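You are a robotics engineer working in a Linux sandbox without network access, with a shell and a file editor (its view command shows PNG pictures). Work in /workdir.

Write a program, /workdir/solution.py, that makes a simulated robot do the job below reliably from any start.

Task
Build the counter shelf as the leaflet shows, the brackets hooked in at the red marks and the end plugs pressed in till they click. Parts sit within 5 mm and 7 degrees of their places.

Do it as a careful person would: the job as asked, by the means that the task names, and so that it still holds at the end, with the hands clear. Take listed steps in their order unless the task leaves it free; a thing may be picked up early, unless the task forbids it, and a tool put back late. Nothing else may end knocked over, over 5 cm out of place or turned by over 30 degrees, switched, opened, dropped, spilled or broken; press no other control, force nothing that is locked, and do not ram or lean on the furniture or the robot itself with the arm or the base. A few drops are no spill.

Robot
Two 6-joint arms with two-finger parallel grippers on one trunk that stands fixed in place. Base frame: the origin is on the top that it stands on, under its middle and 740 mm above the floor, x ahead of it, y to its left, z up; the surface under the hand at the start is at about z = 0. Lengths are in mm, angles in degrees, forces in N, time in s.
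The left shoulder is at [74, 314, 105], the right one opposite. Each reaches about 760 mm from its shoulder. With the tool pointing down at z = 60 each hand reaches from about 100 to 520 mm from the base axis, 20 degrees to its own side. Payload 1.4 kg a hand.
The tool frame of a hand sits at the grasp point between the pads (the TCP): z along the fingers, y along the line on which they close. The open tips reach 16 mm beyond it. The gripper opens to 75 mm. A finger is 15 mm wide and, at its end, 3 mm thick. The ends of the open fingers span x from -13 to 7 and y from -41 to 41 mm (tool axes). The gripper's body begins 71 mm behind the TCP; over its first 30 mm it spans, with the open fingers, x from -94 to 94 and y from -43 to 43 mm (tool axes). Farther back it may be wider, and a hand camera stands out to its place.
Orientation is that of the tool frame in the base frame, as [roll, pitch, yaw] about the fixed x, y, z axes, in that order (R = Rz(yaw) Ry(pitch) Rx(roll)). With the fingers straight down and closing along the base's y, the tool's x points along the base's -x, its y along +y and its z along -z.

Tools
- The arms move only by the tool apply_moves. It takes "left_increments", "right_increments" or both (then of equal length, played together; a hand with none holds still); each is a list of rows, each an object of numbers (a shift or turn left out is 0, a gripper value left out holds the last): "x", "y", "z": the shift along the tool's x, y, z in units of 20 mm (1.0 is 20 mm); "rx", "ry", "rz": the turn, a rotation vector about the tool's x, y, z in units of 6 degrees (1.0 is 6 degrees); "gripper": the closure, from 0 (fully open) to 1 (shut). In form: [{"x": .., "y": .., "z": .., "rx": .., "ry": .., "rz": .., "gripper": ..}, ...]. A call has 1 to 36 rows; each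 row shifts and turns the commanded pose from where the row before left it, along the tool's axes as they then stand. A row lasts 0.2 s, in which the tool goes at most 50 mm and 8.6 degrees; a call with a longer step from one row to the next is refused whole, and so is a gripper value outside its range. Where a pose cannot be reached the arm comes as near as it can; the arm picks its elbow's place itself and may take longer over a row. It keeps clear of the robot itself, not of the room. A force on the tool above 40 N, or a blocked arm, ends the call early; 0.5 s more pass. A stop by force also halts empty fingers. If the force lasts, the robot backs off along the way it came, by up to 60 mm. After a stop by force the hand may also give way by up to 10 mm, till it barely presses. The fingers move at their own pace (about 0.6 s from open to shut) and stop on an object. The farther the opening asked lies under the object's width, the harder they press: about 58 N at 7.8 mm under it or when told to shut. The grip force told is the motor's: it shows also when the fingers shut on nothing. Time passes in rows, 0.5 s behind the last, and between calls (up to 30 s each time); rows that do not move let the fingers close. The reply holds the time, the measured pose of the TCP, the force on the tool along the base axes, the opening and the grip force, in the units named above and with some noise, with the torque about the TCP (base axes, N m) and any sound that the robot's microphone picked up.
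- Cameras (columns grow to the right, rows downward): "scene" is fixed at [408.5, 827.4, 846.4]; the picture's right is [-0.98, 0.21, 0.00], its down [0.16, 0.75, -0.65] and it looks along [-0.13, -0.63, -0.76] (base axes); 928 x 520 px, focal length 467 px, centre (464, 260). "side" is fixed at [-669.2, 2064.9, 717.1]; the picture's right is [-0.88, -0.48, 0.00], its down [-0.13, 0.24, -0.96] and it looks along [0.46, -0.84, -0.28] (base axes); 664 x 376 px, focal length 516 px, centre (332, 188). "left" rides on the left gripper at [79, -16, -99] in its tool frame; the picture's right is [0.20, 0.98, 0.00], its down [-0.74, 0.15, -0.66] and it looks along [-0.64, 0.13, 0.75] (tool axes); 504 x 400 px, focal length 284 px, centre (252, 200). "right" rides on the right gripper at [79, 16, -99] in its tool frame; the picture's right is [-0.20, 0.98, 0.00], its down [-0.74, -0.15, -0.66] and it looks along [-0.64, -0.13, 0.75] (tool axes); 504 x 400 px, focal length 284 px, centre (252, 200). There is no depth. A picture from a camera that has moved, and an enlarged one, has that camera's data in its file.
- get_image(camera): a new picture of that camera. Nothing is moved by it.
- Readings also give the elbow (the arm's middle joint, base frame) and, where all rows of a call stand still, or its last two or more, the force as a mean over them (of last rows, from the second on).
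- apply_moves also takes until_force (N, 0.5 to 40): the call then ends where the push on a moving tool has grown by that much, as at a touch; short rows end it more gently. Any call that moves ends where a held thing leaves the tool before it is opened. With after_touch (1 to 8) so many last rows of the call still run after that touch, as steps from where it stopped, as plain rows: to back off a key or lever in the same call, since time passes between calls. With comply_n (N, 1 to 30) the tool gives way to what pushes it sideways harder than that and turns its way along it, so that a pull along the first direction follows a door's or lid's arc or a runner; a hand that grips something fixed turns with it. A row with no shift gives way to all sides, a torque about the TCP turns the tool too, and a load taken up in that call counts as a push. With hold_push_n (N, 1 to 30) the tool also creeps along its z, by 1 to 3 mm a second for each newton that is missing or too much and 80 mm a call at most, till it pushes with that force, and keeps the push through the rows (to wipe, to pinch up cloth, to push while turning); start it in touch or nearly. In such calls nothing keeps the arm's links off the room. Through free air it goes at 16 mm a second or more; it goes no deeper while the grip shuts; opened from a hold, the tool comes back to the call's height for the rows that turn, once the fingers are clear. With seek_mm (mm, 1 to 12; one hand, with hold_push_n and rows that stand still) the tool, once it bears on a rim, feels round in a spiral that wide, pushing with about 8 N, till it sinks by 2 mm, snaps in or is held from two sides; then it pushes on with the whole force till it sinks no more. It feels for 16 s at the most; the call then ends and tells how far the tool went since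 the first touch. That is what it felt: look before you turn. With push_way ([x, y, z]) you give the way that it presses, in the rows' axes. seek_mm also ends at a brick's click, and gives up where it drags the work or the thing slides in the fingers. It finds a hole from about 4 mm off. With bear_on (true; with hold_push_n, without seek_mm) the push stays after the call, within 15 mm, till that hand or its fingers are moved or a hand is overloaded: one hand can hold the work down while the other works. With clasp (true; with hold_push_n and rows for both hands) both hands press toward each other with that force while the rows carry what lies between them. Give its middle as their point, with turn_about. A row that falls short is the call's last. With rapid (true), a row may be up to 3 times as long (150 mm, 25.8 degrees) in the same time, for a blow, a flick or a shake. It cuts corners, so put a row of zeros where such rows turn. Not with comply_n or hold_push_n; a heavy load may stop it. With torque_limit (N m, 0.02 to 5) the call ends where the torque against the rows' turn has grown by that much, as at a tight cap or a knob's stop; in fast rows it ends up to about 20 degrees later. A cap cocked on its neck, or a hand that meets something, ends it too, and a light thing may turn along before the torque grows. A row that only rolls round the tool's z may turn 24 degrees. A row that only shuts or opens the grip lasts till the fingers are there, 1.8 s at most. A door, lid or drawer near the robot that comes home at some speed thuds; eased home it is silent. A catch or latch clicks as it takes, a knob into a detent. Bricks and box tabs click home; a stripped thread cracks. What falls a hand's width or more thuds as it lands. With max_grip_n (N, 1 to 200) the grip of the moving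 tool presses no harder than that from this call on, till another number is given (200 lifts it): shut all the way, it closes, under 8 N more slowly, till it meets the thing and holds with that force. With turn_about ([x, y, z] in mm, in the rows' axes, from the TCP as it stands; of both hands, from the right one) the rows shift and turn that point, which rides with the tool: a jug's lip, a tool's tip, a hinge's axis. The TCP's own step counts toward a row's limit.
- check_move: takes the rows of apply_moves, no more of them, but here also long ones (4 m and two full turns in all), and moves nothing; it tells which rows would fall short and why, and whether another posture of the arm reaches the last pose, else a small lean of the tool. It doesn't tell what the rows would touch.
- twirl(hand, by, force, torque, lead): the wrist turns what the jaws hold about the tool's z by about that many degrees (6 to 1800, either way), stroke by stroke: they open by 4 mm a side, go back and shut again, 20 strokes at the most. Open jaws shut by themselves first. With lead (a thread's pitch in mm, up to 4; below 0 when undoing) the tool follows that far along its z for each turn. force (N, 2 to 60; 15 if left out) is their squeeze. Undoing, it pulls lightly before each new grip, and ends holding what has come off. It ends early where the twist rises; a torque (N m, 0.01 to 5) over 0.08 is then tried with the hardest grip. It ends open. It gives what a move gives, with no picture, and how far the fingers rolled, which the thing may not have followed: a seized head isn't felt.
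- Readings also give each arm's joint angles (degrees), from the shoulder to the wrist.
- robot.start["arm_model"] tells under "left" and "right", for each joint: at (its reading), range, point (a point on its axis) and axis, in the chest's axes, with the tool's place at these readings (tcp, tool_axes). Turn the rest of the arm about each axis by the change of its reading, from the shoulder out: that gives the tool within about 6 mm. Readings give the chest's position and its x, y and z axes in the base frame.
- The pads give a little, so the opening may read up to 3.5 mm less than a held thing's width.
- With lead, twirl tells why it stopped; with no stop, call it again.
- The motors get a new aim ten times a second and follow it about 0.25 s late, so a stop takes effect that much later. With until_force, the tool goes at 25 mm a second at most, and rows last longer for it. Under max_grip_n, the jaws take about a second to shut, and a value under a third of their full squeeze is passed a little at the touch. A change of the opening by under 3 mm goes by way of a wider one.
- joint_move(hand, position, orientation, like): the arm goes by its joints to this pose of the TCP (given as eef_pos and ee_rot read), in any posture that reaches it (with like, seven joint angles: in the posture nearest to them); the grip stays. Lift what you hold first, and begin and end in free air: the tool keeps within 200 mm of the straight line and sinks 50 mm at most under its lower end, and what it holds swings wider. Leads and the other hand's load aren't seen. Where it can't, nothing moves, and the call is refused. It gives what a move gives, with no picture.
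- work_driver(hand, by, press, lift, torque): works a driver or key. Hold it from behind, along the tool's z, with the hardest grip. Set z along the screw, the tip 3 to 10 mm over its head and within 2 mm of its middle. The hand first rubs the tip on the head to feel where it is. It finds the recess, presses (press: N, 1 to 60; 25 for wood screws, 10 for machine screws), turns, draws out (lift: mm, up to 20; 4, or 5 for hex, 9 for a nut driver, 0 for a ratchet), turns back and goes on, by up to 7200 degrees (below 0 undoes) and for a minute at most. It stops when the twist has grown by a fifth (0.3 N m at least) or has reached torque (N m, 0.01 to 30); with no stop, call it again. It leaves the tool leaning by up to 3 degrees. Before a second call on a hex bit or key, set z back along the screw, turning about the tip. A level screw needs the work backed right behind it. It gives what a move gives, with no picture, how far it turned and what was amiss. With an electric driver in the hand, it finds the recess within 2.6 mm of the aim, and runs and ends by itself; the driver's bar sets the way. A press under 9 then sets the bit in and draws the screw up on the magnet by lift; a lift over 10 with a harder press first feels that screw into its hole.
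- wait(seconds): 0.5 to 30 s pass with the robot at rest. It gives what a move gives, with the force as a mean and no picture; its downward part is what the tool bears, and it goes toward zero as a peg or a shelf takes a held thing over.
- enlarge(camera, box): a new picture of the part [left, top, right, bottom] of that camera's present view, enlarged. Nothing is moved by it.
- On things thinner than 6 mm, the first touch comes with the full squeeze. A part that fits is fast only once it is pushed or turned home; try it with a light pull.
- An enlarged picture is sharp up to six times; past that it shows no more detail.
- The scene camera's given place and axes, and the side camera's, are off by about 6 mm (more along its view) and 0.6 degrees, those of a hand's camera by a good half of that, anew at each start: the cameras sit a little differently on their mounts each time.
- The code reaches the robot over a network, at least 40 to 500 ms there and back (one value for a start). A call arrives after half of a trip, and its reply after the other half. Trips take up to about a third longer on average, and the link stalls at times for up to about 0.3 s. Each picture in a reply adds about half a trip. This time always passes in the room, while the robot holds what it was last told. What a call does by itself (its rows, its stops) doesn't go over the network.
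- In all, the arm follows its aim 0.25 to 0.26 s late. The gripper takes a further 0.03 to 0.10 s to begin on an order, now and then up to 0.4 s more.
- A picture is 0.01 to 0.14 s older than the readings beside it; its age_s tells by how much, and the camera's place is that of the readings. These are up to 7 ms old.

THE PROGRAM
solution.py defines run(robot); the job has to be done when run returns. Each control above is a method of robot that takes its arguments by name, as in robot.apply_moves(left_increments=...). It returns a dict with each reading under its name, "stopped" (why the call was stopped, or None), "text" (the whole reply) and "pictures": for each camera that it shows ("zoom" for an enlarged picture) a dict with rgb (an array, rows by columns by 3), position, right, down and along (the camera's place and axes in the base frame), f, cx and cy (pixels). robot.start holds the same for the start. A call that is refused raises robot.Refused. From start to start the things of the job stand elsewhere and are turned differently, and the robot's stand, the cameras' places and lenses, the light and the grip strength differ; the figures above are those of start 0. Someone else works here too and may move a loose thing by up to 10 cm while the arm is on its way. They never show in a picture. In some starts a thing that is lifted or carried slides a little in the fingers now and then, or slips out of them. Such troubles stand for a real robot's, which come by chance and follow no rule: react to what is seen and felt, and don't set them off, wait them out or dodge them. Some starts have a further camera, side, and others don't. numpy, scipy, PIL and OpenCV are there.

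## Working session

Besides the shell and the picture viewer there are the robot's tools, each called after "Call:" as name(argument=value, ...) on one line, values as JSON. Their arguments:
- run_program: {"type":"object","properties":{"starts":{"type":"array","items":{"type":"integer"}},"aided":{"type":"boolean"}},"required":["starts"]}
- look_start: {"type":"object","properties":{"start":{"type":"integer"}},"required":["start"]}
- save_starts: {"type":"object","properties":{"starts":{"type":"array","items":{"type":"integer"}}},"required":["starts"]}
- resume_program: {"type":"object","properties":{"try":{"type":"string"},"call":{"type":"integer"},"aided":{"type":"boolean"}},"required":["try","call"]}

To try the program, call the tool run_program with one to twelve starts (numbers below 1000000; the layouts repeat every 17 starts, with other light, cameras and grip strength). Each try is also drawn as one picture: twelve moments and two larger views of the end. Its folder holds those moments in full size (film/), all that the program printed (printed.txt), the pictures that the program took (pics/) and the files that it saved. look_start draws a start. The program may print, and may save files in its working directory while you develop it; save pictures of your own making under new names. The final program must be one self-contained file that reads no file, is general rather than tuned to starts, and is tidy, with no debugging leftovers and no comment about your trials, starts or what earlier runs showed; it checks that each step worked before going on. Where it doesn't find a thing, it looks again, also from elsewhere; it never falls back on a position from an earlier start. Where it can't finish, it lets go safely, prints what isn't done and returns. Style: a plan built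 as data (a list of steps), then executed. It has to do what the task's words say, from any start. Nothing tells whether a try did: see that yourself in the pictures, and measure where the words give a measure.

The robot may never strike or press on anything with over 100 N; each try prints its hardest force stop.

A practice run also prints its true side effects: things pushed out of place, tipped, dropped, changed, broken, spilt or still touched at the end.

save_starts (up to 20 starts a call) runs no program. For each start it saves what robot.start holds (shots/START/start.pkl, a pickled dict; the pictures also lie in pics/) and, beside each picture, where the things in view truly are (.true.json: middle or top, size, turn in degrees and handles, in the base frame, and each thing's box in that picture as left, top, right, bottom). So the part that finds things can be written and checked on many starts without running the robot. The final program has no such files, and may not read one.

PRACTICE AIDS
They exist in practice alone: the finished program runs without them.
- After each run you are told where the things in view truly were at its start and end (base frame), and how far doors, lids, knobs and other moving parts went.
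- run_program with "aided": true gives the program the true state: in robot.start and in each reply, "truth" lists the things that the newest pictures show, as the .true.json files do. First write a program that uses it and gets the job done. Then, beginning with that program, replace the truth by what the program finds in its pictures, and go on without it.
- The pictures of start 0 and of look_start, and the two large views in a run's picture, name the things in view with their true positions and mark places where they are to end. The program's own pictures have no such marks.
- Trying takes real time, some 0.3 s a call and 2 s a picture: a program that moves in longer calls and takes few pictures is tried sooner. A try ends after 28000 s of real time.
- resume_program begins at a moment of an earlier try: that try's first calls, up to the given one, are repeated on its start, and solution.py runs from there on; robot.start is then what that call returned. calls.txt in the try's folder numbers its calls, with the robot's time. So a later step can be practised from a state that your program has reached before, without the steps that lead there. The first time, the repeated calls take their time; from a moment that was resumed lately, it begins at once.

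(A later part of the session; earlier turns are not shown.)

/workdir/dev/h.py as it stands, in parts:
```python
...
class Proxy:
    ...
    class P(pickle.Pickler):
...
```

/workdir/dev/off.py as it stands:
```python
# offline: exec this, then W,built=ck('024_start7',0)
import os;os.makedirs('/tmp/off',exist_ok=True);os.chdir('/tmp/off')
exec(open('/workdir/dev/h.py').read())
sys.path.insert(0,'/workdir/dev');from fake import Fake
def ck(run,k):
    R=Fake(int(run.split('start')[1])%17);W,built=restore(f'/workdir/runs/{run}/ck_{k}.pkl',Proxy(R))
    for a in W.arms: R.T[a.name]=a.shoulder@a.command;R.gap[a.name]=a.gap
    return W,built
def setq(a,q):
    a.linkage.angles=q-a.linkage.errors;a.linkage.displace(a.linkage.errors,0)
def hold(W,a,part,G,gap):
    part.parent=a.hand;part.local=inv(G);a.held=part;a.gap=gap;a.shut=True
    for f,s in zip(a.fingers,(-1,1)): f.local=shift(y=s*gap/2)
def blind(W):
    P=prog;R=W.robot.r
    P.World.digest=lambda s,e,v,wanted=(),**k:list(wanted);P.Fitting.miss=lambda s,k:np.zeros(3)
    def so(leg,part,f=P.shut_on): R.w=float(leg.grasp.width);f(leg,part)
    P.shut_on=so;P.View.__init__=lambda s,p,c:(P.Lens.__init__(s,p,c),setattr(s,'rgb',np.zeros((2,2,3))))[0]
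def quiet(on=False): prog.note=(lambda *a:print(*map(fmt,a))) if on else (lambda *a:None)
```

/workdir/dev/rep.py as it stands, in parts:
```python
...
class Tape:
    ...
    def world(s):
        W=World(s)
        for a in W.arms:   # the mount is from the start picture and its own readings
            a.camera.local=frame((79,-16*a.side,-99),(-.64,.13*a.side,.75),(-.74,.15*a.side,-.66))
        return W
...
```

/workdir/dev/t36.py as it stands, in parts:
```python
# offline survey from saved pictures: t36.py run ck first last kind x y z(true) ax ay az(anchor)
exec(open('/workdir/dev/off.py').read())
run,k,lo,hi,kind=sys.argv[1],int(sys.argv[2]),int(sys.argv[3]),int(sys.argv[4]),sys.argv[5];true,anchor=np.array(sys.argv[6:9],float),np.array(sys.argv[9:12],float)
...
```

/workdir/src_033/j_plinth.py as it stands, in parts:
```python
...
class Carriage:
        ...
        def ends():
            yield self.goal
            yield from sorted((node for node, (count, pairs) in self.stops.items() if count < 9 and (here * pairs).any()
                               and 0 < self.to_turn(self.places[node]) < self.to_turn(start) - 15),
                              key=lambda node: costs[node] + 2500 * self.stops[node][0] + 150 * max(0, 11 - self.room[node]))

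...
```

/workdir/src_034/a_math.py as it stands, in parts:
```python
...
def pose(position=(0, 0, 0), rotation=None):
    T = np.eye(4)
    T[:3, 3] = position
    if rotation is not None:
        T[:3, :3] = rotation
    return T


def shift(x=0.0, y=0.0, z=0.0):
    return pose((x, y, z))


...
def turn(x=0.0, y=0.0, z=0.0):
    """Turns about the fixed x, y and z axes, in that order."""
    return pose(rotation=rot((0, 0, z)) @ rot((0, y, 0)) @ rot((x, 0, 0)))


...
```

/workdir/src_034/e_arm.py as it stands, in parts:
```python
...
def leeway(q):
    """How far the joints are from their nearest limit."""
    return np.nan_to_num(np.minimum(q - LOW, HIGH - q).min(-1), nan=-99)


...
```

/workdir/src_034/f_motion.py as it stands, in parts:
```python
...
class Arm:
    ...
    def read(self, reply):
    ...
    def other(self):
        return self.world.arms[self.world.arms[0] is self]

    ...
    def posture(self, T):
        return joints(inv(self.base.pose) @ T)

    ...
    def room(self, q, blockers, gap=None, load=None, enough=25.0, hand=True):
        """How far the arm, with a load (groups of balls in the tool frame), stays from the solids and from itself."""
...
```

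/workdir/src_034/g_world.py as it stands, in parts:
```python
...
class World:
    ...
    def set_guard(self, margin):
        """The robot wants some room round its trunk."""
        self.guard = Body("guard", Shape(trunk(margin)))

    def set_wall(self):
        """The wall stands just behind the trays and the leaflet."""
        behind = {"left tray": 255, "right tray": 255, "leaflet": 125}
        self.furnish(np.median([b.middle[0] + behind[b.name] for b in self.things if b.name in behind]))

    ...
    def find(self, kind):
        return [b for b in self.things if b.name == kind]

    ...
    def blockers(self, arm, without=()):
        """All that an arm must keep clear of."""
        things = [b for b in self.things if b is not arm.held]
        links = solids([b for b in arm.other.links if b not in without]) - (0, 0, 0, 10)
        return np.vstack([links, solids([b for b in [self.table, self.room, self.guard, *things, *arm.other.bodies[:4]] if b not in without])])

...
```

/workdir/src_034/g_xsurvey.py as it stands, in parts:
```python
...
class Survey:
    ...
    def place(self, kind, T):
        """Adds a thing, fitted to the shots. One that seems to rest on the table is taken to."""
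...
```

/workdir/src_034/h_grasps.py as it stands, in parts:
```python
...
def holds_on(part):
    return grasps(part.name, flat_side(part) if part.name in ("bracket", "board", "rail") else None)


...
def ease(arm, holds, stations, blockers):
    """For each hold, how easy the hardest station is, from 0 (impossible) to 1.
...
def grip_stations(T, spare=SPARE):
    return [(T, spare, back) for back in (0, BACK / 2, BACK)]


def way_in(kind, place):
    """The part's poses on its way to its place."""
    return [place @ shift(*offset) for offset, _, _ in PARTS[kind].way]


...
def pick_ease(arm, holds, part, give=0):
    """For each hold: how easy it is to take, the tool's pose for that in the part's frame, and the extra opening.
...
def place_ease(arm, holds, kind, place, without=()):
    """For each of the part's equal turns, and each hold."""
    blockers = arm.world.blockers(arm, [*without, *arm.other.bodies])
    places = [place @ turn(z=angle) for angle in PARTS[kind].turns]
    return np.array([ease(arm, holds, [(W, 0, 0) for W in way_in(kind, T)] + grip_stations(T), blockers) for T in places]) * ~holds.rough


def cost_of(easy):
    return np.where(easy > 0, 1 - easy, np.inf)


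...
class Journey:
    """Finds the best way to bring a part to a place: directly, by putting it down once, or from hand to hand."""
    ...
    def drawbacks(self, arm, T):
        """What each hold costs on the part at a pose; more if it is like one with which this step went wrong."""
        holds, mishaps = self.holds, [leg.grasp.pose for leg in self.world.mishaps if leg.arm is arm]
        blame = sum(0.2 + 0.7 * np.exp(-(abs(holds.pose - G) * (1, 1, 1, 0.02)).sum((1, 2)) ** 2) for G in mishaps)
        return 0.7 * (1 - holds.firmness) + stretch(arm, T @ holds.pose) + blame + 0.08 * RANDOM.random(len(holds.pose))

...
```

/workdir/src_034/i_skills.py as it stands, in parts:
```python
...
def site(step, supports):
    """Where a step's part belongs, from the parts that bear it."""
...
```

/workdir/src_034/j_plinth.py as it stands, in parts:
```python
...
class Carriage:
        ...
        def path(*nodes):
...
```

```bash
cd /workdir; export OMP_NUM_THREADS=1; cat > /tmp/t6.py <<'E'
exec(open('/workdir/dev/off.py').read());quiet()
for run,k in (('034_start151',5),('034_start146',5),('034_start146',9),('034_start150',5),('034_start150',9)):
  W,built=ck(run,k);st=PLAN[k];place=site(st,[built[n] for n in st.on]);print(run,k,place[:3,3],built['plinth'].pose[:3,3])
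  W.set_wall()
  for m in (11,0):
    W.set_guard(m)
    part=[b for b in W.find('board') if b not in built.values()][0]
    J=Journey(W,part,place)
    for a in W.arms:
        e=J.ends[a];print(m,a.name,np.isfinite(e).sum(),e.min(),np.isfinite(J.starts[a]).sum())
        for i in np.argsort(e)[:3]:
            if np.isfinite(e[i]): G=J.holds.pose[i];print('    ',G[:3,3],G[:3,2],G[:3,0],e[i])
  if k==5 and '151' in run:
    a=W.arms[0];h=J.holds;print(len(h.pose))
    for a in W.arms:
        q=a.posture(place@h.pose);lw=a.leeway(q);ok=np.nonzero(lw>2.5)[0];print(a.name,len(ok))
        bl=W.blockers(a,[part,*a.other.bodies])
        for i in ok:
            st_=[(X,0,0) for X in way_in('board',place)]+grip_stations(place)
            qs=np.array([a.posture(T@h.pose[i]@shift(z=-b)) for T,_,b in st_])
            lws=a.leeway(qs)
            if lws.min()>-3: print(h.pose[i][:3,3],h.pose[i][:3,2],h.pose[i][:3,0],lws,np.array([a.room(p,bl,9+s)[0] for p,(_,s,_) in zip(qs,st_)]))
E
python3 /tmp/t6.py
```

```text
034_start151 5 [265.43   3.8  118.86] [272.81   4.26   0.95]
11 left 0 inf 57
11 right 0 inf 0
0 left 0 inf 57
0 right 0 inf 0
550
left 25
[ 22.  -39.2   4.6] [0.5  0.87 0.  ] [-0.87  0.5   0.  ] [8.52 8.03 3.2  3.2  1.82 0.43] [ 3.53  9.75  5.81  5.81 -0.54 -5.01]
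[ 22.95 -39.64   4.6 ] [0.34 0.94 0.  ] [-0.94  0.34  0.  ] [9.58 9.35 5.22 5.22 3.68 1.81] [ -1.2    5.02   1.08   1.08 -14.48 -30.04]
[ 22.95 -29.64   4.6 ] [0.34 0.94 0.  ] [-0.94  0.34  0.  ] [10.04  9.78  5.64  5.64  4.2   2.54] [  8.44  14.67   5.38   5.38  -4.84 -20.4 ]
[ 47.  -39.2   4.6] [0.5  0.87 0.  ] [-0.87  0.5   0.  ] [11.   10.57  6.31  6.31  4.96  3.62] [  4.19  10.42   6.47   6.47  -7.95 -22.21]
[ 47.95 -39.64   4.6 ] [0.34 0.94 0.  ] [-0.94  0.34  0.  ] [12.38 12.17  8.47  8.47  7.02  5.33] [ -2.47   2.77  -1.21  -1.21 -11.66 -25.91]
[ 47.95 -29.64   4.6 ] [0.34 0.94 0.  ] [-0.94  0.34  0.  ] [12.79 12.55  8.85  8.85  7.46  5.93] [  5.78  11.01   2.86   2.86  -5.12 -18.49]
[ 48.96 -29.91   4.6 ] [0.17 0.98 0.  ] [-0.98  0.17  0.  ] [5.75 6.85 6.89 6.89 4.26 0.94] [  0.97   6.08  -1.11  -1.11 -11.58 -25.99]
[ 72.  -39.2   4.6] [0.5  0.87 0.  ] [-0.87  0.5   0.  ] [13.67 13.28  9.47  9.47  8.14  6.82] [  2.46   7.65   3.67   3.67  -7.29 -21.72]
[ 72.95 -39.64   4.6 ] [0.34 0.94 0.  ] [-0.94  0.34  0.  ] [14.17 15.14 11.79 11.79 10.4   8.84] [ -5.38  -0.48  -4.48  -4.48 -14.65 -27.48]
[ 73.96 -39.91   4.6 ] [0.17 0.98 0.  ] [-0.98  0.17  0.  ] [4.33 5.35 5.4  5.4  2.94 0.48] [ -6.68  -1.41  -5.39  -5.39 -19.5  -34.8 ]
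[ 72.95 -29.64   4.6 ] [0.34 0.94 0.  ] [-0.94  0.34  0.  ] [15.7  15.49 12.13 12.13 10.79  9.34] [  2.38   7.28   2.79   2.79  -8.92 -19.13]
[ 72.95 -29.64   4.6 ] [0.34 0.94 0.  ] [ 0.94 -0.34  0.  ] [ 8.07  7.7   2.88  2.88  1.47 -0.01] [25.   25.   12.68 12.68 12.15 11.62]
[ 73.96 -29.91   4.6 ] [0.17 0.98 0.  ] [-0.98  0.17  0.  ] [5.79 6.82 6.86 6.86 4.4  1.92] [  1.59   6.77  -1.2   -1.2  -11.04 -25.47]
[142.  -39.2   4.6] [0.5  0.87 0.  ] [-0.87  0.5   0.  ] [21.65 21.72 18.81 18.81 17.44 16.12] [  0.42   0.38  -0.82  -2.55 -10.37 -22.06]
[142.95 -39.64   4.6 ] [0.34 0.94 0.  ] [-0.94  0.34  0.  ] [14.52 15.46 15.5  15.5  13.33 11.1 ] [  3.55   2.19   1.     1.    -1.84 -14.08]
[142.95 -39.64   4.6 ] [0.34 0.94 0.  ] [ 0.94 -0.34  0.  ] [14.91 14.67 11.15 11.15  9.84  8.49] [ 3.78  2.   -3.79 -5.52 -2.31 -2.72]
[143.96 -39.91   4.6 ] [0.17 0.98 0.  ] [-0.98  0.17  0.  ] [4.64 5.51 5.55 5.55 3.46 1.37] [ 5.91  5.64  5.05  5.04  0.46 -7.34]
[143.96 -39.91   4.6 ] [0.17 0.98 0.  ] [ 0.98 -0.17  0.  ] [6.57 7.65 7.69 7.69 5.12 2.53] [  3.77   1.3   -6.01  -5.    -7.06 -21.16]
[142.95 -20.64   4.6 ] [0.34 0.94 0.  ] [-0.94  0.34  0.  ] [17.06 18.   18.04 18.04 15.9  13.7 ] [-1.72  0.12 -2.15 -2.89 -3.24 -4.13]
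[143.96 -20.91   4.6 ] [0.17 0.98 0.  ] [-0.98  0.17  0.  ] [6.99 7.87 7.9  7.9  5.82 3.72] [ 3.11  3.09  2.02  2.02  2.08 -0.37]
[143.96 -20.91   4.6 ] [0.17 0.98 0.  ] [ 0.98 -0.17  0.  ] [ 9.47 10.55 10.59 10.59  8.05  5.46] [-2.45  0.12 -5.96 -5.95 -5.65 -5.28]
right 27
[-73.96 -39.91   4.6 ] [-0.17  0.98  0.  ] [0.98 0.17 0.  ] [6.03 7.06 7.09 7.09 4.63 2.17] [ -7.29  -2.08  -6.06  -6.06 -19.81 -34.41]
[-72.95 -39.64   4.6 ] [-0.34  0.94  0.  ] [0.94 0.34 0.  ] [15.46 15.21 11.88 11.88 10.61  9.22] [ -4.75   0.15  -3.84  -3.84 -16.03 -27.38]
[-72.  -39.2   4.6] [-0.5   0.87  0.  ] [0.87 0.5  0.  ] [13.39 12.99  9.21  9.21  7.91  6.63] [  3.42   8.62   4.29   4.29  -8.27 -22.24]
[-73.96 -29.91   4.6 ] [-0.17  0.98  0.  ] [-0.98 -0.17  0.  ] [ 7.44  7.47  3.3   3.3   1.31 -1.83] [18.3  17.02 12.1  12.1   8.8  -7.27]
[-73.96 -29.91   4.6 ] [-0.17  0.98  0.  ] [0.98 0.17 0.  ] [7.49 8.52 8.55 8.55 6.1  3.62] [  0.89   6.02   0.46   0.46 -11.49 -25.46]
[-72.95 -29.64   4.6 ] [-0.34  0.94  0.  ] [-0.94 -0.34  0.  ] [ 7.86  7.47  2.7   2.7   1.36 -0.  ] [25.   25.   12.87 12.87 11.98 11.42]
[-72.95 -29.64   4.6 ] [-0.34  0.94  0.  ] [0.94 0.34 0.  ] [15.75 15.5  12.17 12.17 10.92  9.61] [  3.     7.89   3.43   3.43  -8.29 -19.05]
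[-48.96 -39.91   4.6 ] [-0.17  0.98  0.  ] [0.98 0.17 0.  ] [ 5.92  7.01  7.05  7.05  4.42 -0.64] [ -6.52  -1.38  -5.36  -5.36 -18.97 -33.7 ]
[-47.95 -39.64   4.6 ] [-0.34  0.94  0.  ] [0.94 0.34 0.  ] [12.5  12.23  8.56  8.56  7.24  5.76] [ -1.71   3.53  -0.45  -0.45 -13.03 -25.69]
[-47.  -39.2   4.6] [-0.5   0.87  0.  ] [0.87 0.5  0.  ] [10.69 10.24  6.03  6.03  4.71  3.42] [  4.09  10.31   5.95   5.95  -7.61 -21.58]
[-48.96 -29.91   4.6 ] [-0.17  0.98  0.  ] [0.98 0.17 0.  ] [7.47 8.57 8.61 8.61 5.99 3.34] [  1.57   6.63   0.42   0.42 -10.72 -24.62]
[-47.95 -29.64   4.6 ] [-0.34  0.94  0.  ] [0.94 0.34 0.  ] [12.83 12.55  8.87  8.87  7.6   6.22] [  6.53  11.76   3.37   3.37  -5.19 -17.03]
[-22.95 -39.64   4.6 ] [-0.34  0.94  0.  ] [0.94 0.34 0.  ] [9.69 9.4  5.31 5.31 3.92 2.31] [ -1.6    4.63   0.69   0.69 -14.57 -29.82]
[-22.  -39.2   4.6] [-0.5   0.87  0.  ] [0.87 0.5  0.  ] [8.18 7.67 2.9  2.9  1.56 0.22] [ 4.75 10.97  7.03  7.03 -2.09 -5.68]
[-23.96 -29.91   4.6 ] [-0.17  0.98  0.  ] [0.98 0.17 0.  ] [ 7.46  8.63  6.65  6.65  4.11 -0.6 ] [  5.35   8.8    0.39   0.39  -7.26 -21.69]
[-22.95 -29.64   4.6 ] [-0.34  0.94  0.  ] [0.94 0.34 0.  ] [10.06  9.75  5.66  5.66  4.33  2.87] [  8.05  14.27   4.29   4.29  -4.92 -20.18]
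[-143.96  -39.91    4.6 ] [-0.17  0.98  0.  ] [-0.98 -0.17  0.  ] [8.28 9.36 9.39 9.39 6.83 4.25] [  4.41   2.29  -5.15  -5.75  -6.69 -20.39]
[-143.96  -39.91    4.6 ] [-0.17  0.98  0.  ] [0.98 0.17 0.  ] [6.29 7.16 7.19 7.19 5.1  3.01] [ 5.97  4.65  4.01  4.11  0.02 -6.24]
[-142.95  -39.64    4.6 ] [-0.34  0.94  0.  ] [-0.94 -0.34  0.  ] [14.85 14.59 11.09 11.09  9.85  8.59] [ 4.38  2.43 -2.98 -6.24 -1.89 -1.99]
[-142.95  -39.64    4.6 ] [-0.34  0.94  0.  ] [0.94 0.34 0.  ] [16.21 17.14 17.17 17.17 15.01 12.8 ] [  3.58   1.21   0.04   0.09  -2.45 -14.16]
[-142.   -39.2    4.6] [-0.5   0.87  0.  ] [0.87 0.5  0.  ] [21.84 21.53 18.61 18.61 17.26 15.96] [ -1.09   0.89  -1.68  -3.33 -11.43 -22.69]
[-143.96  -20.91    4.6 ] [-0.17  0.98  0.  ] [-0.98 -0.17  0.  ] [11.18 12.25 12.28 12.28  9.75  7.18] [-2.01  0.17 -5.27 -5.63 -4.91 -4.78]
[-143.96  -20.91    4.6 ] [-0.17  0.98  0.  ] [0.98 0.17 0.  ] [8.64 9.51 9.54 9.54 7.46 5.37] [ 2.12  2.18  1.06  1.1   1.17 -0.71]
[-142.95  -20.64    4.6 ] [-0.34  0.94  0.  ] [0.94 0.34 0.  ] [18.73 19.67 19.7  19.7  17.57 15.39] [-1.7   0.38 -2.68 -2.83 -3.18 -2.82]
034_start146 5 [260.41  -3.23 119.35] [266.99  -3.83   1.12]
11 left 0 inf 57
11 right 0 inf 0
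0 left 2 1.1986566336185387 57
     [ 72.95 -29.64   4.6 ] [0.34 0.94 0.  ] [ 0.94 -0.34  0.  ] 1.1986566336185387
     [ 72.95 -39.64   4.6 ] [0.34 0.94 0.  ] [ 0.94 -0.34  0.  ] 1.4578955088378471
0 right 1 1.568268233761244 0
     [-72.95 -29.64   4.6 ] [-0.34  0.94  0.  ] [-0.94 -0.34  0.  ] 1.568268233761244
034_start146 9 [259.56  -3.18 246.58] [267.35  -4.31   0.09]
11 left 50 0.5418192759092693 0
     [ -3.  -39.2   4.6] [0.5  0.87 0.  ] [-0.87  0.5   0.  ] 0.5418192759092693
     [ 22.95 -29.64   4.6 ] [0.34 0.94 0.  ] [ 0.94 -0.34  0.  ] 0.5475701238866837
     [ 22.95 -39.64   4.6 ] [0.34 0.94 0.  ] [ 0.94 -0.34  0.  ] 0.5643736289668387
11 right 30 0.12769504565211626 90
     [  3.  -39.2   4.6] [-0.5   0.87  0.  ] [0.87 0.5  0.  ] 0.12769504565211626
     [-22.95 -29.64   4.6 ] [-0.34  0.94  0.  ] [-0.94 -0.34  0.  ] 0.17218002599698326
     [ 28.  -39.2   4.6] [-0.5   0.87  0.  ] [0.87 0.5  0.  ] 0.19584847459173363
0 left 63 0.5180994738119257 0
     [ 22.95 -29.64   4.6 ] [0.34 0.94 0.  ] [ 0.94 -0.34  0.  ] 0.5180994738119257
     [ -3.  -39.2   4.6] [0.5  0.87 0.  ] [-0.87  0.5   0.  ] 0.5360108204864187
     [-27.05 -29.64   4.6 ] [0.34 0.94 0.  ] [-0.94  0.34  0.  ] 0.5537772011070423
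0 right 37 0.130159038730921 90
     [-22.95 -29.64   4.6 ] [-0.34  0.94  0.  ] [-0.94 -0.34  0.  ] 0.130159038730921
     [ 28.  -39.2   4.6] [-0.5   0.87  0.  ] [0.87 0.5  0.  ] 0.15545927600077641
     [  3.  -39.2   4.6] [-0.5   0.87  0.  ] [0.87 0.5  0.  ] 0.1581582839215998
034_start150 5 [310.69  -0.18 119.8 ] [317.12  -0.3    1.01]
11 left 18 0.8913493052423753 0
     [ -1.04 -29.91   4.6 ] [0.17 0.98 0.  ] [-0.98  0.17  0.  ] 0.8913493052423753
     [ 22.95 -29.64   4.6 ] [0.34 0.94 0.  ] [-0.94  0.34  0.  ] 1.0321799259216093
     [-26.04 -29.91   4.6 ] [0.17 0.98 0.  ] [-0.98  0.17  0.  ] 1.0484088727539025
11 right 26 0.909002703265815 62
     [-72.95 -29.64   4.6 ] [-0.34  0.94  0.  ] [-0.94 -0.34  0.  ] 0.909002703265815
     [-22.95 -29.64   4.6 ] [-0.34  0.94  0.  ] [0.94 0.34 0.  ] 1.024753213864933
     [  2.05 -29.64   4.6 ] [-0.34  0.94  0.  ] [0.94 0.34 0.  ] 1.12719709154192
0 left 32 0.3226432533692754 0
     [ -1.04 -29.91   4.6 ] [0.17 0.98 0.  ] [-0.98  0.17  0.  ] 0.3226432533692754
     [ 23.96 -29.91   4.6 ] [0.17 0.98 0.  ] [-0.98  0.17  0.  ] 0.39533691209507993
     [ 72.95 -29.64   4.6 ] [0.34 0.94 0.  ] [-0.94  0.34  0.  ] 0.4312078261633331
0 right 41 0.4959353578214972 62
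     [-22.95 -29.64   4.6 ] [-0.34  0.94  0.  ] [0.94 0.34 0.  ] 0.4959353578214972
     [-47.95 -29.64   4.6 ] [-0.34  0.94  0.  ] [0.94 0.34 0.  ] 0.5556855939150918
     [-47.95 -39.64   4.6 ] [-0.34  0.94  0.  ] [0.94 0.34 0.  ] 0.5718578835594151
034_start150 9 [309.06   0.27 247.35] [317.39   0.35   0.03]
11 left 80 0.7206019917382108 0
     [ 22.95 -29.64   4.6 ] [0.34 0.94 0.  ] [ 0.94 -0.34  0.  ] 0.7206019917382108
     [ -2.05 -39.64   4.6 ] [0.34 0.94 0.  ] [-0.94  0.34  0.  ] 0.7320518789136141
     [-28.  -39.2   4.6] [0.5  0.87 0.  ] [-0.87  0.5   0.  ] 0.7475719466375602
11 right 85 0.13379631092686037 62
     [ 27.05 -29.64   4.6 ] [-0.34  0.94  0.  ] [0.94 0.34 0.  ] 0.13379631092686037
     [  2.05 -39.64   4.6 ] [-0.34  0.94  0.  ] [0.94 0.34 0.  ] 0.14216372140041988
     [-22.  -39.2   4.6] [-0.5   0.87  0.  ] [0.87 0.5  0.  ] 0.14931936297657739
0 left 80 0.7413796434850725 0
     [ 22.95 -29.64   4.6 ] [0.34 0.94 0.  ] [ 0.94 -0.34  0.  ] 0.7413796434850725
     [ 23.96 -29.91   4.6 ] [0.17 0.98 0.  ] [ 0.98 -0.17  0.  ] 0.7423811515164428
     [ 22.95 -39.64   4.6 ] [0.34 0.94 0.  ] [ 0.94 -0.34  0.  ] 0.7478153729773511
0 right 85 0.1282195143406905 62
     [  2.05 -29.64   4.6 ] [-0.34  0.94  0.  ] [0.94 0.34 0.  ] 0.1282195143406905
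     [-22.95 -29.64   4.6 ] [-0.34  0.94  0.  ] [-0.94 -0.34  0.  ] 0.13266212298782223
     [ 27.05 -29.64   4.6 ] [-0.34  0.94  0.  ] [0.94 0.34 0.  ] 0.15361423801632607
```

```bash
cd /workdir; export OMP_NUM_THREADS=1; python3 - <<'E'
import sys;sys.path.insert(0,'/workdir/dev');from rp import rep
rep('h_gr','''def ease(arm, holds, stations, blockers):
    """For each hold, how easy the hardest station is, from 0 (impossible) to 1.

    A station is (the part's pose, the extra opening, how far the hand stands back).
    """
    q = np.array([arm.posture(T @ holds.pose @ shift(z=-back)) for T, _, back in stations])
    slack = arm.leeway(q).min(0)
''','''def ease(arm, holds, stations, blockers, swerve=0):
    """For each hold, how easy the hardest station is, from 0 (impossible) to 1.

    A station is (the part's pose, the extra opening, how far the hand stands back); swerve: the degrees by which a joint may
    fall short as the hand backs away.
    """
    q = np.array([arm.posture(T @ holds.pose @ shift(z=-back)) for T, _, back in stations])
    slack = (arm.leeway(q) + [[swerve * back / BACK] for _, _, back in stations]).min(0)
''','''for W in way_in(kind, T)] + grip_stations(T), blockers) for T in places]) * ~holds.rough''','''for W in way_in(kind, T)] + grip_stations(T), blockers, 4) for T in places]) * ~holds.rough''')
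E
cat > /tmp/t6.py <<'E'
exec(open('/workdir/dev/off.py').read());quiet()
for run,k in (('034_start151',5),):
  W,built=ck(run,k);st=PLAN[k];P=built['plinth'];P0=P.pose.copy()
  W.set_wall();W.set_guard(5)
  part=[b for b in W.find('board') if b not in built.values()][0];h=holds_on(part)
  for dx in (-6,0,6):
   for yaw in (-8,0,8):
    out=[]
    for y in (-60,-40,-20,0,20):
      P.pose=shift(P0[0,3]+dx,y,0)@turn(z=-90+yaw)
      place=site(st,[built[n] for n in st.on])
      e=[place_ease(a,h,'board',place,[part]) for a in W.arms]
      out.append(' '.join(f'{x.max():.2f}/{(x>0).sum():<2}' for x in e))
    print(dx,yaw,' | '.join(out))
E
python3 /tmp/t6.py; grep -n "def leeway" -A12 src/e_arm.py; grep -n "def set_guard" -B22 -A14 src/g_world.py
```

```text
-6 -8 0.58/4  0.00/0  | 0.42/5  0.00/0  | 0.43/3  0.00/0  | 0.00/0  0.00/0  | 0.00/0  0.00/0 
-6 0 0.00/0  0.00/0  | 0.16/1  0.00/0  | 0.21/1  0.00/0  | 0.23/1  0.23/1  | 0.00/0  0.21/1 
-6 8 0.19/1  0.00/0  | 0.00/0  0.00/0  | 0.00/0  0.00/0  | 0.00/0  0.00/0  | 0.00/0  0.49/3 
0 -8 0.64/5  0.00/0  | 0.49/6  0.00/0  | 0.50/5  0.00/0  | 0.00/0  0.00/0  | 0.00/0  0.10/1 
0 0 0.51/2  0.00/0  | 0.32/2  0.00/0  | 0.37/3  0.00/0  | 0.27/2  0.26/2  | 0.00/0  0.40/3 
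0 8 0.18/1  0.00/0  | 0.00/0  0.00/0  | 0.00/0  0.00/0  | 0.00/0  0.00/0  | 0.00/0  0.57/5 
6 -8 0.64/9  0.00/0  | 0.56/8  0.00/0  | 0.57/6  0.29/1  | 0.48/3  0.50/2  | 0.00/0  0.35/2 
6 0 0.63/2  0.00/0  | 0.56/5  0.18/1  | 0.48/3  0.18/1  | 0.28/2  0.27/3  | 0.00/0  0.48/4 
6 8 0.18/1  0.00/0  | 0.00/0  0.00/0  | 0.30/2  0.00/0  | 0.48/2  0.55/3  | 0.27/1  0.64/6 
57:def leeway(q):
58-    """How far the joints are from their nearest limit."""
59-    return np.nan_to_num(np.minimum(q - LOW, HIGH - q).min(-1), nan=-99)
60-
61-
62-def joint_screws(frames):
63-    """The screw of a degree of each joint (6 x 6)."""
64-    axes = frames[range(6), :3, JOINT_AXES]
65-    return np.vstack([np.radians(np.cross(frames[:6, :3, 3], axes)).T, axes.T])
66-
67-
68-def torques(frames, point, force):
69-    """The joint torques (N m) of a force (N) at a point."""
13-
14-class World:
15-    def __init__(self, robot):
16-        self.robot, self.belief, self.things, self.clicked = robot, Belief(), [], False
17-        self.lost, self.errors = [], []        # the parts to seek, and all that were not where they seemed to be
18-        self.mishaps, self.setbacks = [], 0    # in the present step: the legs that went wrong, and all fresh starts
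19-        self.arms = [Arm(self, "left", 1), Arm(self, "right", -1)]
20-        self.camera = Body("scene", None, camera_pose(robot.start["pictures"]["scene"]))
21-        self.lens = Lens(robot.start["pictures"]["scene"], self.camera)
22-        self.belief.loosen(self.camera, (6, 6, 10, 0.6, 0.6, 0.6))
23-        self.first_doubt = self.belief.cov.copy()
24-        plates = [(box((22, 98), (y - 102, y + 102), (0, 4)), GREY, 0) for y in (-300, 300)]
25-        self.table = Body("table", Shape([(box((-150, 900), 1200, (-40, 0)), WOOD, 0), *plates]))
26-        self.plates = Body("plates", Shape(plates))
27-        self.set_guard(11)
28-        self.furnish(560, box((190, 900), 1200, (0, 105)), layers(((350, 900), (-280, 420), 0), ((485, 900), (-280, 420), 275)))
29-
30-    def furnish(self, wall, *unexplored):
31-        """Higher up, where the wrists come, the wall is given a wider berth."""
32-        boxes = [box((wall, wall + 80), 1200, (0, 900)), box((wall - 18, wall), 1200, (170, 900)), *unexplored]
33-        self.wall, self.room = wall, Body("room", Shape([(corners, GREY, 0) for corners in boxes] + trunk(0)))
34-
35:    def set_guard(self, margin):
36-        """The robot wants some room round its trunk."""
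37-        self.guard = Body("guard", Shape(trunk(margin)))
38-
39-    def set_wall(self):
40-        """The wall stands just behind the trays and the leaflet."""
41-        behind = {"left tray": 255, "right tray": 255, "leaflet": 125}
42-        self.furnish(np.median([b.middle[0] + behind[b.name] for b in self.things if b.name in behind]))
43-
44-    def beyond(self, points):
45-        """How far points lie outside the work area, which ends a hand's width beside the trays."""
46-        middle = np.mean([b.middle[1] for b in self.things if b.name in TRAYS])
47-        return np.max([abs(points[..., 1] - middle) - 570, 40 - points[..., 0], points[..., 0] - self.wall], 0)
48-
49-    def add(self, kind, T, spread, parent=None):
```

```bash
cd /workdir; export OMP_NUM_THREADS=1; python3 - <<'E'
import sys;sys.path.insert(0,'/workdir/dev');from rp import rep
rep('h_gr','''range(0, 360, 5 if shape.radius < 30 else 10)''','''range(0, 360, 5 if kind in ("plug", "board") else 10)''',
'''    blockers = arm.world.blockers(arm, [*without, *arm.other.bodies])
    places''','''    blockers = arm.world.blockers(arm, [*without, *arm.other.bodies]) + (0, 0, 0, give)
    places''',
'''def place_ease(arm, holds, kind, place, without=()):
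    """For each of the part's equal turns, and each hold."""''','''def place_ease(arm, holds, kind, place, without, give=0):
    """For each of the part's equal turns, and each hold."""''',
'''blockers, 4) for T''','''blockers, 4 + give) for T''',
'''        for arm in world.arms:
            if holder:''','''        give = np.clip(world.setbacks - 2, 0, 4)
        for arm in world.arms:
            if holder:''',
'''pick_ease(arm, holds, part, np.clip(world.setbacks - 2, 0, 4))''','''pick_ease(arm, holds, part, give)''',
'''            costs = 1.5 * cost_of(place_ease(arm, holds, part.name, place, [part])) + [self.drawbacks(arm, place @ turn(z=a)) for a in turns]''',
'''            costs = 1.5 * cost_of(place_ease(arm, holds, part.name, place, [part], give / 2))
            costs += [self.drawbacks(arm, place @ turn(z=angle)) for angle in turns]''',
'''        yield self.starts[arm].min() + ASIDE, [(arm, self.starts[arm].argmin())]''','''        if np.isfinite(list(self.ends.values())).any():
            yield self.starts[arm].min() + ASIDE, [(arm, self.starts[arm].argmin())]''',
'''        return Trip(cost, cost, self.part)''','''        return Trip(cost, np.min(list(self.starts.values())), self.part)''')
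rep('k_pl','''key=lambda t: t.cost)''','''key=lambda t: t[:2])''')
E
python3 /tmp/t6.py; awk '$1>=1117 && $1<=1470' runs/034_start152/log.txt | grep -v "  mv \|turns\|tally" | cut -c1-170 | head -120
```

```text
-6 -8 0.58/9  0.00/0  | 0.49/8  0.00/0  | 0.43/4  0.19/1  | 0.10/1  0.20/2  | 0.00/0  0.20/1 
-6 0 0.25/2  0.00/0  | 0.29/3  0.00/0  | 0.21/2  0.00/0  | 0.23/3  0.23/3  | 0.23/1  0.21/2 
-6 8 0.19/2  0.00/0  | 0.16/1  0.00/0  | 0.16/1  0.00/0  | 0.16/1  0.11/1  | 0.17/1  0.49/3 
0 -8 0.64/12 0.00/0  | 0.51/10 0.00/0  | 0.50/8  0.20/1  | 0.15/1  0.24/2  | 0.00/0  0.24/2 
0 0 0.51/6  0.00/0  | 0.50/6  0.00/0  | 0.37/6  0.15/1  | 0.27/5  0.26/4  | 0.28/1  0.40/5 
0 8 0.19/2  0.00/0  | 0.19/1  0.00/0  | 0.20/1  0.00/0  | 0.20/1  0.14/1  | 0.19/1  0.57/6 
6 -8 0.64/19 0.00/0  | 0.56/15 0.00/0  | 0.57/9  0.29/2  | 0.48/5  0.50/5  | 0.19/1  0.59/5 
6 0 0.63/8  0.00/0  | 0.60/11 0.18/1  | 0.48/6  0.18/2  | 0.31/5  0.27/6  | 0.33/2  0.48/6 
6 8 0.25/3  0.00/0  | 0.23/1  0.00/0  | 0.57/4  0.20/2  | 0.48/5  0.55/5  | 0.27/2  0.64/9 
 1117 c810 CHECKPOINT 12 cpu 149.83
 1117 c810 ===== right plug 0
 1117 c810 [175.4 348.0 11.2] 1.60 0.33 ['left', 'right']
 1117 c810 leg left [0.0 -2.5 18.0] [0.0 -0.1 -1.0] [0.0 -1.0 0.1] 25.80 0.71 18.00 0.00
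 1124 c816   pic334 left 0.2s lef0.8 *plu1.0
 1124 c816 pre [0.5 -1.7 9.1 -0.2 0.3 1.2]
 1128 c819   pic335 left 0.1s lef0.8 *plu1.0
 1128 c819 pre [0.4 -2.3 1.0 -0.4 0.2 0.2]
 1133 c821 at [0.4 0.7 -1.4 -0.1 0.2 0.3]
 1135 c822 gap 24.80 25.80
 1138 c824 lift [-2.2 -1.8 0.3 -0.2 0.3 0.0]
 1138 c825   pic336 left 0.4s lef0.8 *plu0.7 *plu0.7 *plu0.7
 1138 c825 slid [-0.0 0.8 -0.9 -0.6 -0.0 0.0]
 1138 c825 leg right [0.0 4.6 12.9] [0.0 -0.8 -0.6] [0.0 0.6 -0.8] 25.80 0.77 18.00 0.00
 1147 c828   pic337 left 0.3s pli0.8 *plu0.6 *plu0.7 *plu0.6
 1147 c828 slid [-0.0 0.4 0.1 -0.7 0.0 -0.0]
 1157 c832 down [-0.8 -0.4 -1.8 -0.2 0.1 -0.1]
 1162 c835 back 34.00 [-0.5 1.2 -1.4 0.6 0.2 -0.1]
 1162 c836 re-found plug 8 0.56 0.67
 1162 c836   pic338 left 0.3s pli0.8 *plu0.6 *plu0.7
 1182 c845   pic339 right 0.5s lef0.7 boa0.6 pli0.9 rai0.6 bra0.4 MISS plug
 1182 c845 FAILED <prog.Body object at 0x7f51c14c1d00>
 1182 c845    why Lost ['plug'] ['fit_part', 'fetch', 'take', 'pick', 'reach_for']
 1194 c850   pic340 scene 0.4s *lef0.7 upr0.5 boa0.6 *rig0.7 boa0.7 *pli0.6 rai0.8 rai1.0 bra0.7 bra0.6 bra0.8 plu0.8 plu0.8
 1194 c851   pic341 left 0.0s  MISS left tray MISS right tray MISS plinth
 1194 c852   pic342 right 0.0s  MISS left tray MISS right tray MISS plinth
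 1194 c852 ===== right plug 1
 1194 c853   pic343 scene 0.3s lef0.8 boa0.8 boa0.9 pli0.8 rai0.9 rai1.0 bra0.7 bra0.7 bra0.8
 1201 c856   pic344 left 1.0s lef0.8 boa0.9 rig0.7 pli0.7 rai0.7 bra0.8
 1201 c857   pic345 scene 0.2s lef0.8 boa0.7 boa0.9 rai0.9 rai0.9 bra0.8
 1210 c860   pic346 left 0.6s lef0.9 boa0.8 rig0.7 boa1.0 pli0.9 rai0.9 rai1.0 bra0.6
 1210 c860 try plug [123.7 66.8 11.9] [0.0 -0.0 1.0] 102.23 0.74 3
 1210 c860 try plug [196.8 26.2 12.0] [0.0 0.0 1.0] -165.43 0.28 0
 1210 c860 try plug [197.8 45.2 12.0] [0.0 -0.0 1.0] 88.75 0.14 0
 1210 c860 try plug [43.5 -5.7 12.5] [-0.1 0.2 1.0] -3.38 0.21 1
 1210 c860 try plug [197.5 43.9 12.0] [0.0 0.0 1.0] -91.55 0.14 0
 1210 c860 try plug [84.0 210.0 13.2] [-0.1 0.2 1.0] -2.61 0.01 0
 1210 c860 try plug [217.1 47.7 12.0] [0.0 -0.0 1.0] -167.33 0.29 0
 1210 c860 try plug [42.9 18.9 12.0] [-0.0 -0.0 1.0] 10.59 0.14 0
 1210 c860 try plug [123.6 66.9 11.9] [-0.0 -0.0 1.0] 105.47 0.74 3
 1210 c860 try plug [125.8 66.2 12.9] [1.0 0.0 -0.0] 99.62 0.48 2
 1210 c860 try plug [125.0 66.5 12.7] [0.9 0.0 0.4] 14.53 0.26 0
 1210 c860 try plug [123.1 69.3 10.4] [-0.0 1.0 0.0] 53.33 0.53 1
 1210 c860 try plug [123.4 71.2 9.9] [-0.0 0.9 0.4] 96.97 0.44 1
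 1210 c860 try plug [126.1 71.1 12.1] [0.0 -0.0 -1.0] 104.10 0.38 1
 1210 c860 try plug [123.0 71.3 9.7] [0.0 -0.9 0.4] -73.05 0.48 1
 1210 c860 try plug [122.8 69.0 10.4] [0.0 -1.0 0.0] -139.99 0.51 1
 1210 c860 try plug [125.1 65.9 12.7] [-0.9 0.0 0.4] -161.23 0.28 0
 1210 c860 try plug [123.4 66.5 12.9] [-1.0 0.0 -0.0] 103.28 0.43 1
 1210 c860 SURVEY rounds 2 missing [] cpu 9.07
 1224 c862 [123.7 66.9 11.9] 1.55 0.50 ['right']
 1224 c862 leg right [0.0 -4.6 15.9] [0.0 0.8 -0.6] [0.0 -0.6 -0.8] 25.80 0.65 18.00 0.00
 1235 c866   pic347 right 0.5s lef0.7 boa0.6 pli0.9 rai0.7 bra0.4 MISS plug
 1235 c866 FAILED <prog.Body object at 0x7f51c16795b0>
 1235 c866    why Lost ['plug'] ['fit_part', 'fetch', 'take', 'pick', 'reach_for']
 1244 c870   pic348 scene 0.4s *lef0.7 upr0.5 boa0.6 *rig0.7 upr0.4 boa0.7 *pli0.6 rai0.8 rai0.9 bra0.7 bra0.6 bra0.7 plu0.8 plu0.8
 1244 c871   pic349 left 0.0s  MISS left tray MISS right tray MISS plinth
 1244 c872   pic350 right 0.0s  MISS left tray MISS right tray MISS plinth
 1244 c872 ===== right plug 2
 1244 c873   pic351 scene 0.2s lef0.8 boa0.7 boa0.9 pli0.8 rai0.9 rai1.0 bra0.7 bra0.8 bra0.8
 1251 c876   pic352 left 0.9s lef0.5 upr0.5 boa0.8 upr0.5 boa0.8 pli0.7 rai1.0 bra0.8 bra0.8
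 1251 c877   pic353 scene 0.2s lef0.8 boa0.7 boa0.9 pli0.8 rai0.9 rai1.0 bra0.7 bra0.7 bra0.8
 1256 c880   pic354 left 1.3s lef0.6 boa0.9 rig0.6 boa0.8 pli0.7 rai1.0 rai0.9 bra0.7 bra0.7
 1256 c880 try plug [124.6 64.9 11.2] [0.1 -0.2 1.0] 102.05 0.62 3
 1256 c880 try plug [36.2 -1.2 12.0] [-0.0 -0.0 1.0] 2.78 0.29 0
 1256 c880 try plug [37.7 -18.3 12.1] [0.0 0.0 1.0] 167.53 0.27 0
 1256 c880 try plug [37.7 -17.6 12.1] [-0.0 -0.0 1.0] -9.93 0.25 0
 1256 c880 try plug [19.0 -15.7 13.2] [-0.1 -0.2 1.0] 3.20 0.47 1
 1256 c880 try plug [174.2 573.1 12.4] [-0.0 0.2 1.0] 90.36 0.28 1
 1256 c880 try plug [45.3 66.5 12.0] [0.0 -0.0 1.0] -94.20 0.10 0
 1256 c880 try plug [41.5 1.6 12.0] [-0.0 -0.0 1.0] -78.54 0.32 1
 1256 c880 try plug [123.6 66.4 12.0] [0.0 -0.0 1.0] 104.08 0.60 2
 1256 c880 try plug [125.8 65.9 12.9] [1.0 0.0 0.0] 102.97 0.40 0
 1256 c880 try plug [123.7 68.9 12.6] [0.9 0.0 0.4] 14.31 0.26 1
 1256 c880 try plug [123.1 69.0 10.3] [-0.0 1.0 0.0] 25.85 0.58 1
 1256 c880 try plug [122.5 70.3 10.0] [-0.0 0.9 0.4] 104.38 0.55 2
 1256 c880 try plug [124.3 70.5 12.0] [0.0 0.0 -1.0] 105.05 0.25 0
 1256 c880 try plug [123.2 70.8 9.9] [0.0 -0.9 0.4] -79.17 0.58 2
 1256 c880 try plug [122.8 68.5 10.4] [0.0 -1.0 0.0] -134.77 0.58 2
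 1256 c880 try plug [119.7 69.1 12.4] [-0.9 0.0 0.4] 18.53 0.44 1
 1256 c880 try plug [123.0 65.7 12.7] [-1.0 0.0 0.0] 105.05 0.42 0
 1256 c880 try plug [12.6 -13.9 12.0] [0.0 0.0 1.0] 3.20 0.23 0
 1256 c880 try plug [15.0 -17.2 12.9] [1.0 0.0 0.0] 90.30 0.23 0
 1256 c880 try plug [24.2 -18.5 12.7] [0.9 0.0 0.4] 89.88 0.22 0
 1256 c880 try plug [19.9 -12.5 9.9] [0.0 1.0 0.0] 0.00 0.18 0
 1256 c880 try plug [19.3 -16.0 9.9] [0.0 0.9 0.4] 8.47 0.21 0
 1256 c880 try plug [21.8 -16.2 12.0] [0.0 0.0 -1.0] -176.94 0.24 0
 1256 c880 try plug [20.1 -17.3 9.9] [0.0 -0.9 0.4] -174.13 0.23 0
 1256 c880 try plug [14.0 -17.0 9.9] [0.0 -1.0 0.0] 0.00 0.17 0
 1256 c880 try plug [19.7 -13.4 12.7] [-0.9 0.0 0.4] -84.87 0.25 0
 1256 c880 try plug [14.9 -18.1 12.9] [-1.0 0.0 0.0] -81.74 0.26 0
 1256 c881   pic355 scene 0.2s rig0.7 boa0.8 bra0.7
 1268 c884   pic356 left 1.5s lef0.7 upr0.7 boa0.8 rig0.6 upr0.5 boa0.9 pli0.8 rai0.9 rai0.9 bra0.5 bra0.5
 1273 c887   pic357 left 0.4s lef0.6 boa0.9 pli0.8 bra0.9
 1273 c888   pic358 scene 0.1s lef0.7 boa0.8 boa1.0 pli0.7 rai0.9 rai1.0 bra0.9
 1273 c888 try plug [124.7 65.3 10.2] [0.1 -0.2 1.0] 103.00 0.65 5
 1273 c888 try plug [36.6 -13.1 12.1] [-0.0 -0.0 1.0] -1.59 0.40 0
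 1273 c888 try plug [39.0 -20.4 12.0] [-0.0 0.0 1.0] 177.01 0.24 1
 1273 c888 try plug [32.7 -28.1 12.3] [0.1 -0.1 1.0] 150.52 0.30 0
 1273 c888 try plug [45.6 -2.7 12.1] [0.0 -0.0 1.0] 12.27 0.23 1
 1273 c888 try plug [174.4 574.9 11.9] [0.0 -0.0 1.0] -89.27 0.29 1
 1273 c888 try plug [82.5 213.4 10.5] [-0.0 0.2 1.0] -1.80 0.04 1
 1273 c888 try plug [35.5 217.8 12.0] [-0.0 -0.0 1.0] -179.51 0.14 0
 1273 c888 try plug [123.7 66.6 11.9] [-0.0 -0.0 1.0] -75.29 0.70 4
 1273 c888 try plug [124.5 68.6 13.2] [1.0 0.0 -0.0] 110.69 0.42 3
 1273 c888 try plug [124.2 68.3 12.9] [0.9 -0.0 0.4] 16.47 0.26 0
 1273 c888 try plug [123.0 68.9 10.4] [-0.0 1.0 0.0] 57.45 0.46 1
 1273 c888 try plug [122.9 70.5 10.0] [0.0 0.9 0.4] 103.90 0.48 2
 1273 c888 try plug [127.2 65.0 12.4] [-0.0 -0.0 -1.0] -76.45 0.36 0
 1273 c888 try plug [122.9 70.6 10.0] [-0.0 -0.9 0.4] -74.08 0.48 2
 1273 c888 try plug [122.9 68.7 10.4] [0.0 -1.0 0.0] -121.67 0.46 1
 1273 c888 try plug [119.9 69.2 12.4] [-0.9 -0.0 0.4] 17.02 0.41 2
 1273 c888 try plug [122.7 65.7 12.7] [-1.0 0.0 0.0] 106.73 0.38 0
 1273 c888 try plug [36.6 -14.0 12.0] [-0.0 -0.0 1.0] -1.85 0.41 0
 1273 c888 try plug [36.0 -14.7 12.9] [1.0 -0.0 0.0] -102.31 0.25 0
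 1273 c888 try plug [37.7 -14.5 12.6] [0.9 -0.0 0.4] -2.91 0.33 0
 1273 c888 try plug [32.0 -11.4 9.9] [0.0 1.0 0.0] 0.00 0.35 0
 1273 c888 try plug [34.1 -13.6 9.9] [0.0 0.9 0.4] -7.19 0.23 0
 1273 c888 try plug [32.5 -17.4 12.0] [0.0 0.0 -1.0] 163.78 0.31 0
 1273 c888 try plug [33.2 -10.4 9.9] [0.0 -0.9 0.4] -179.25 0.29 0
```

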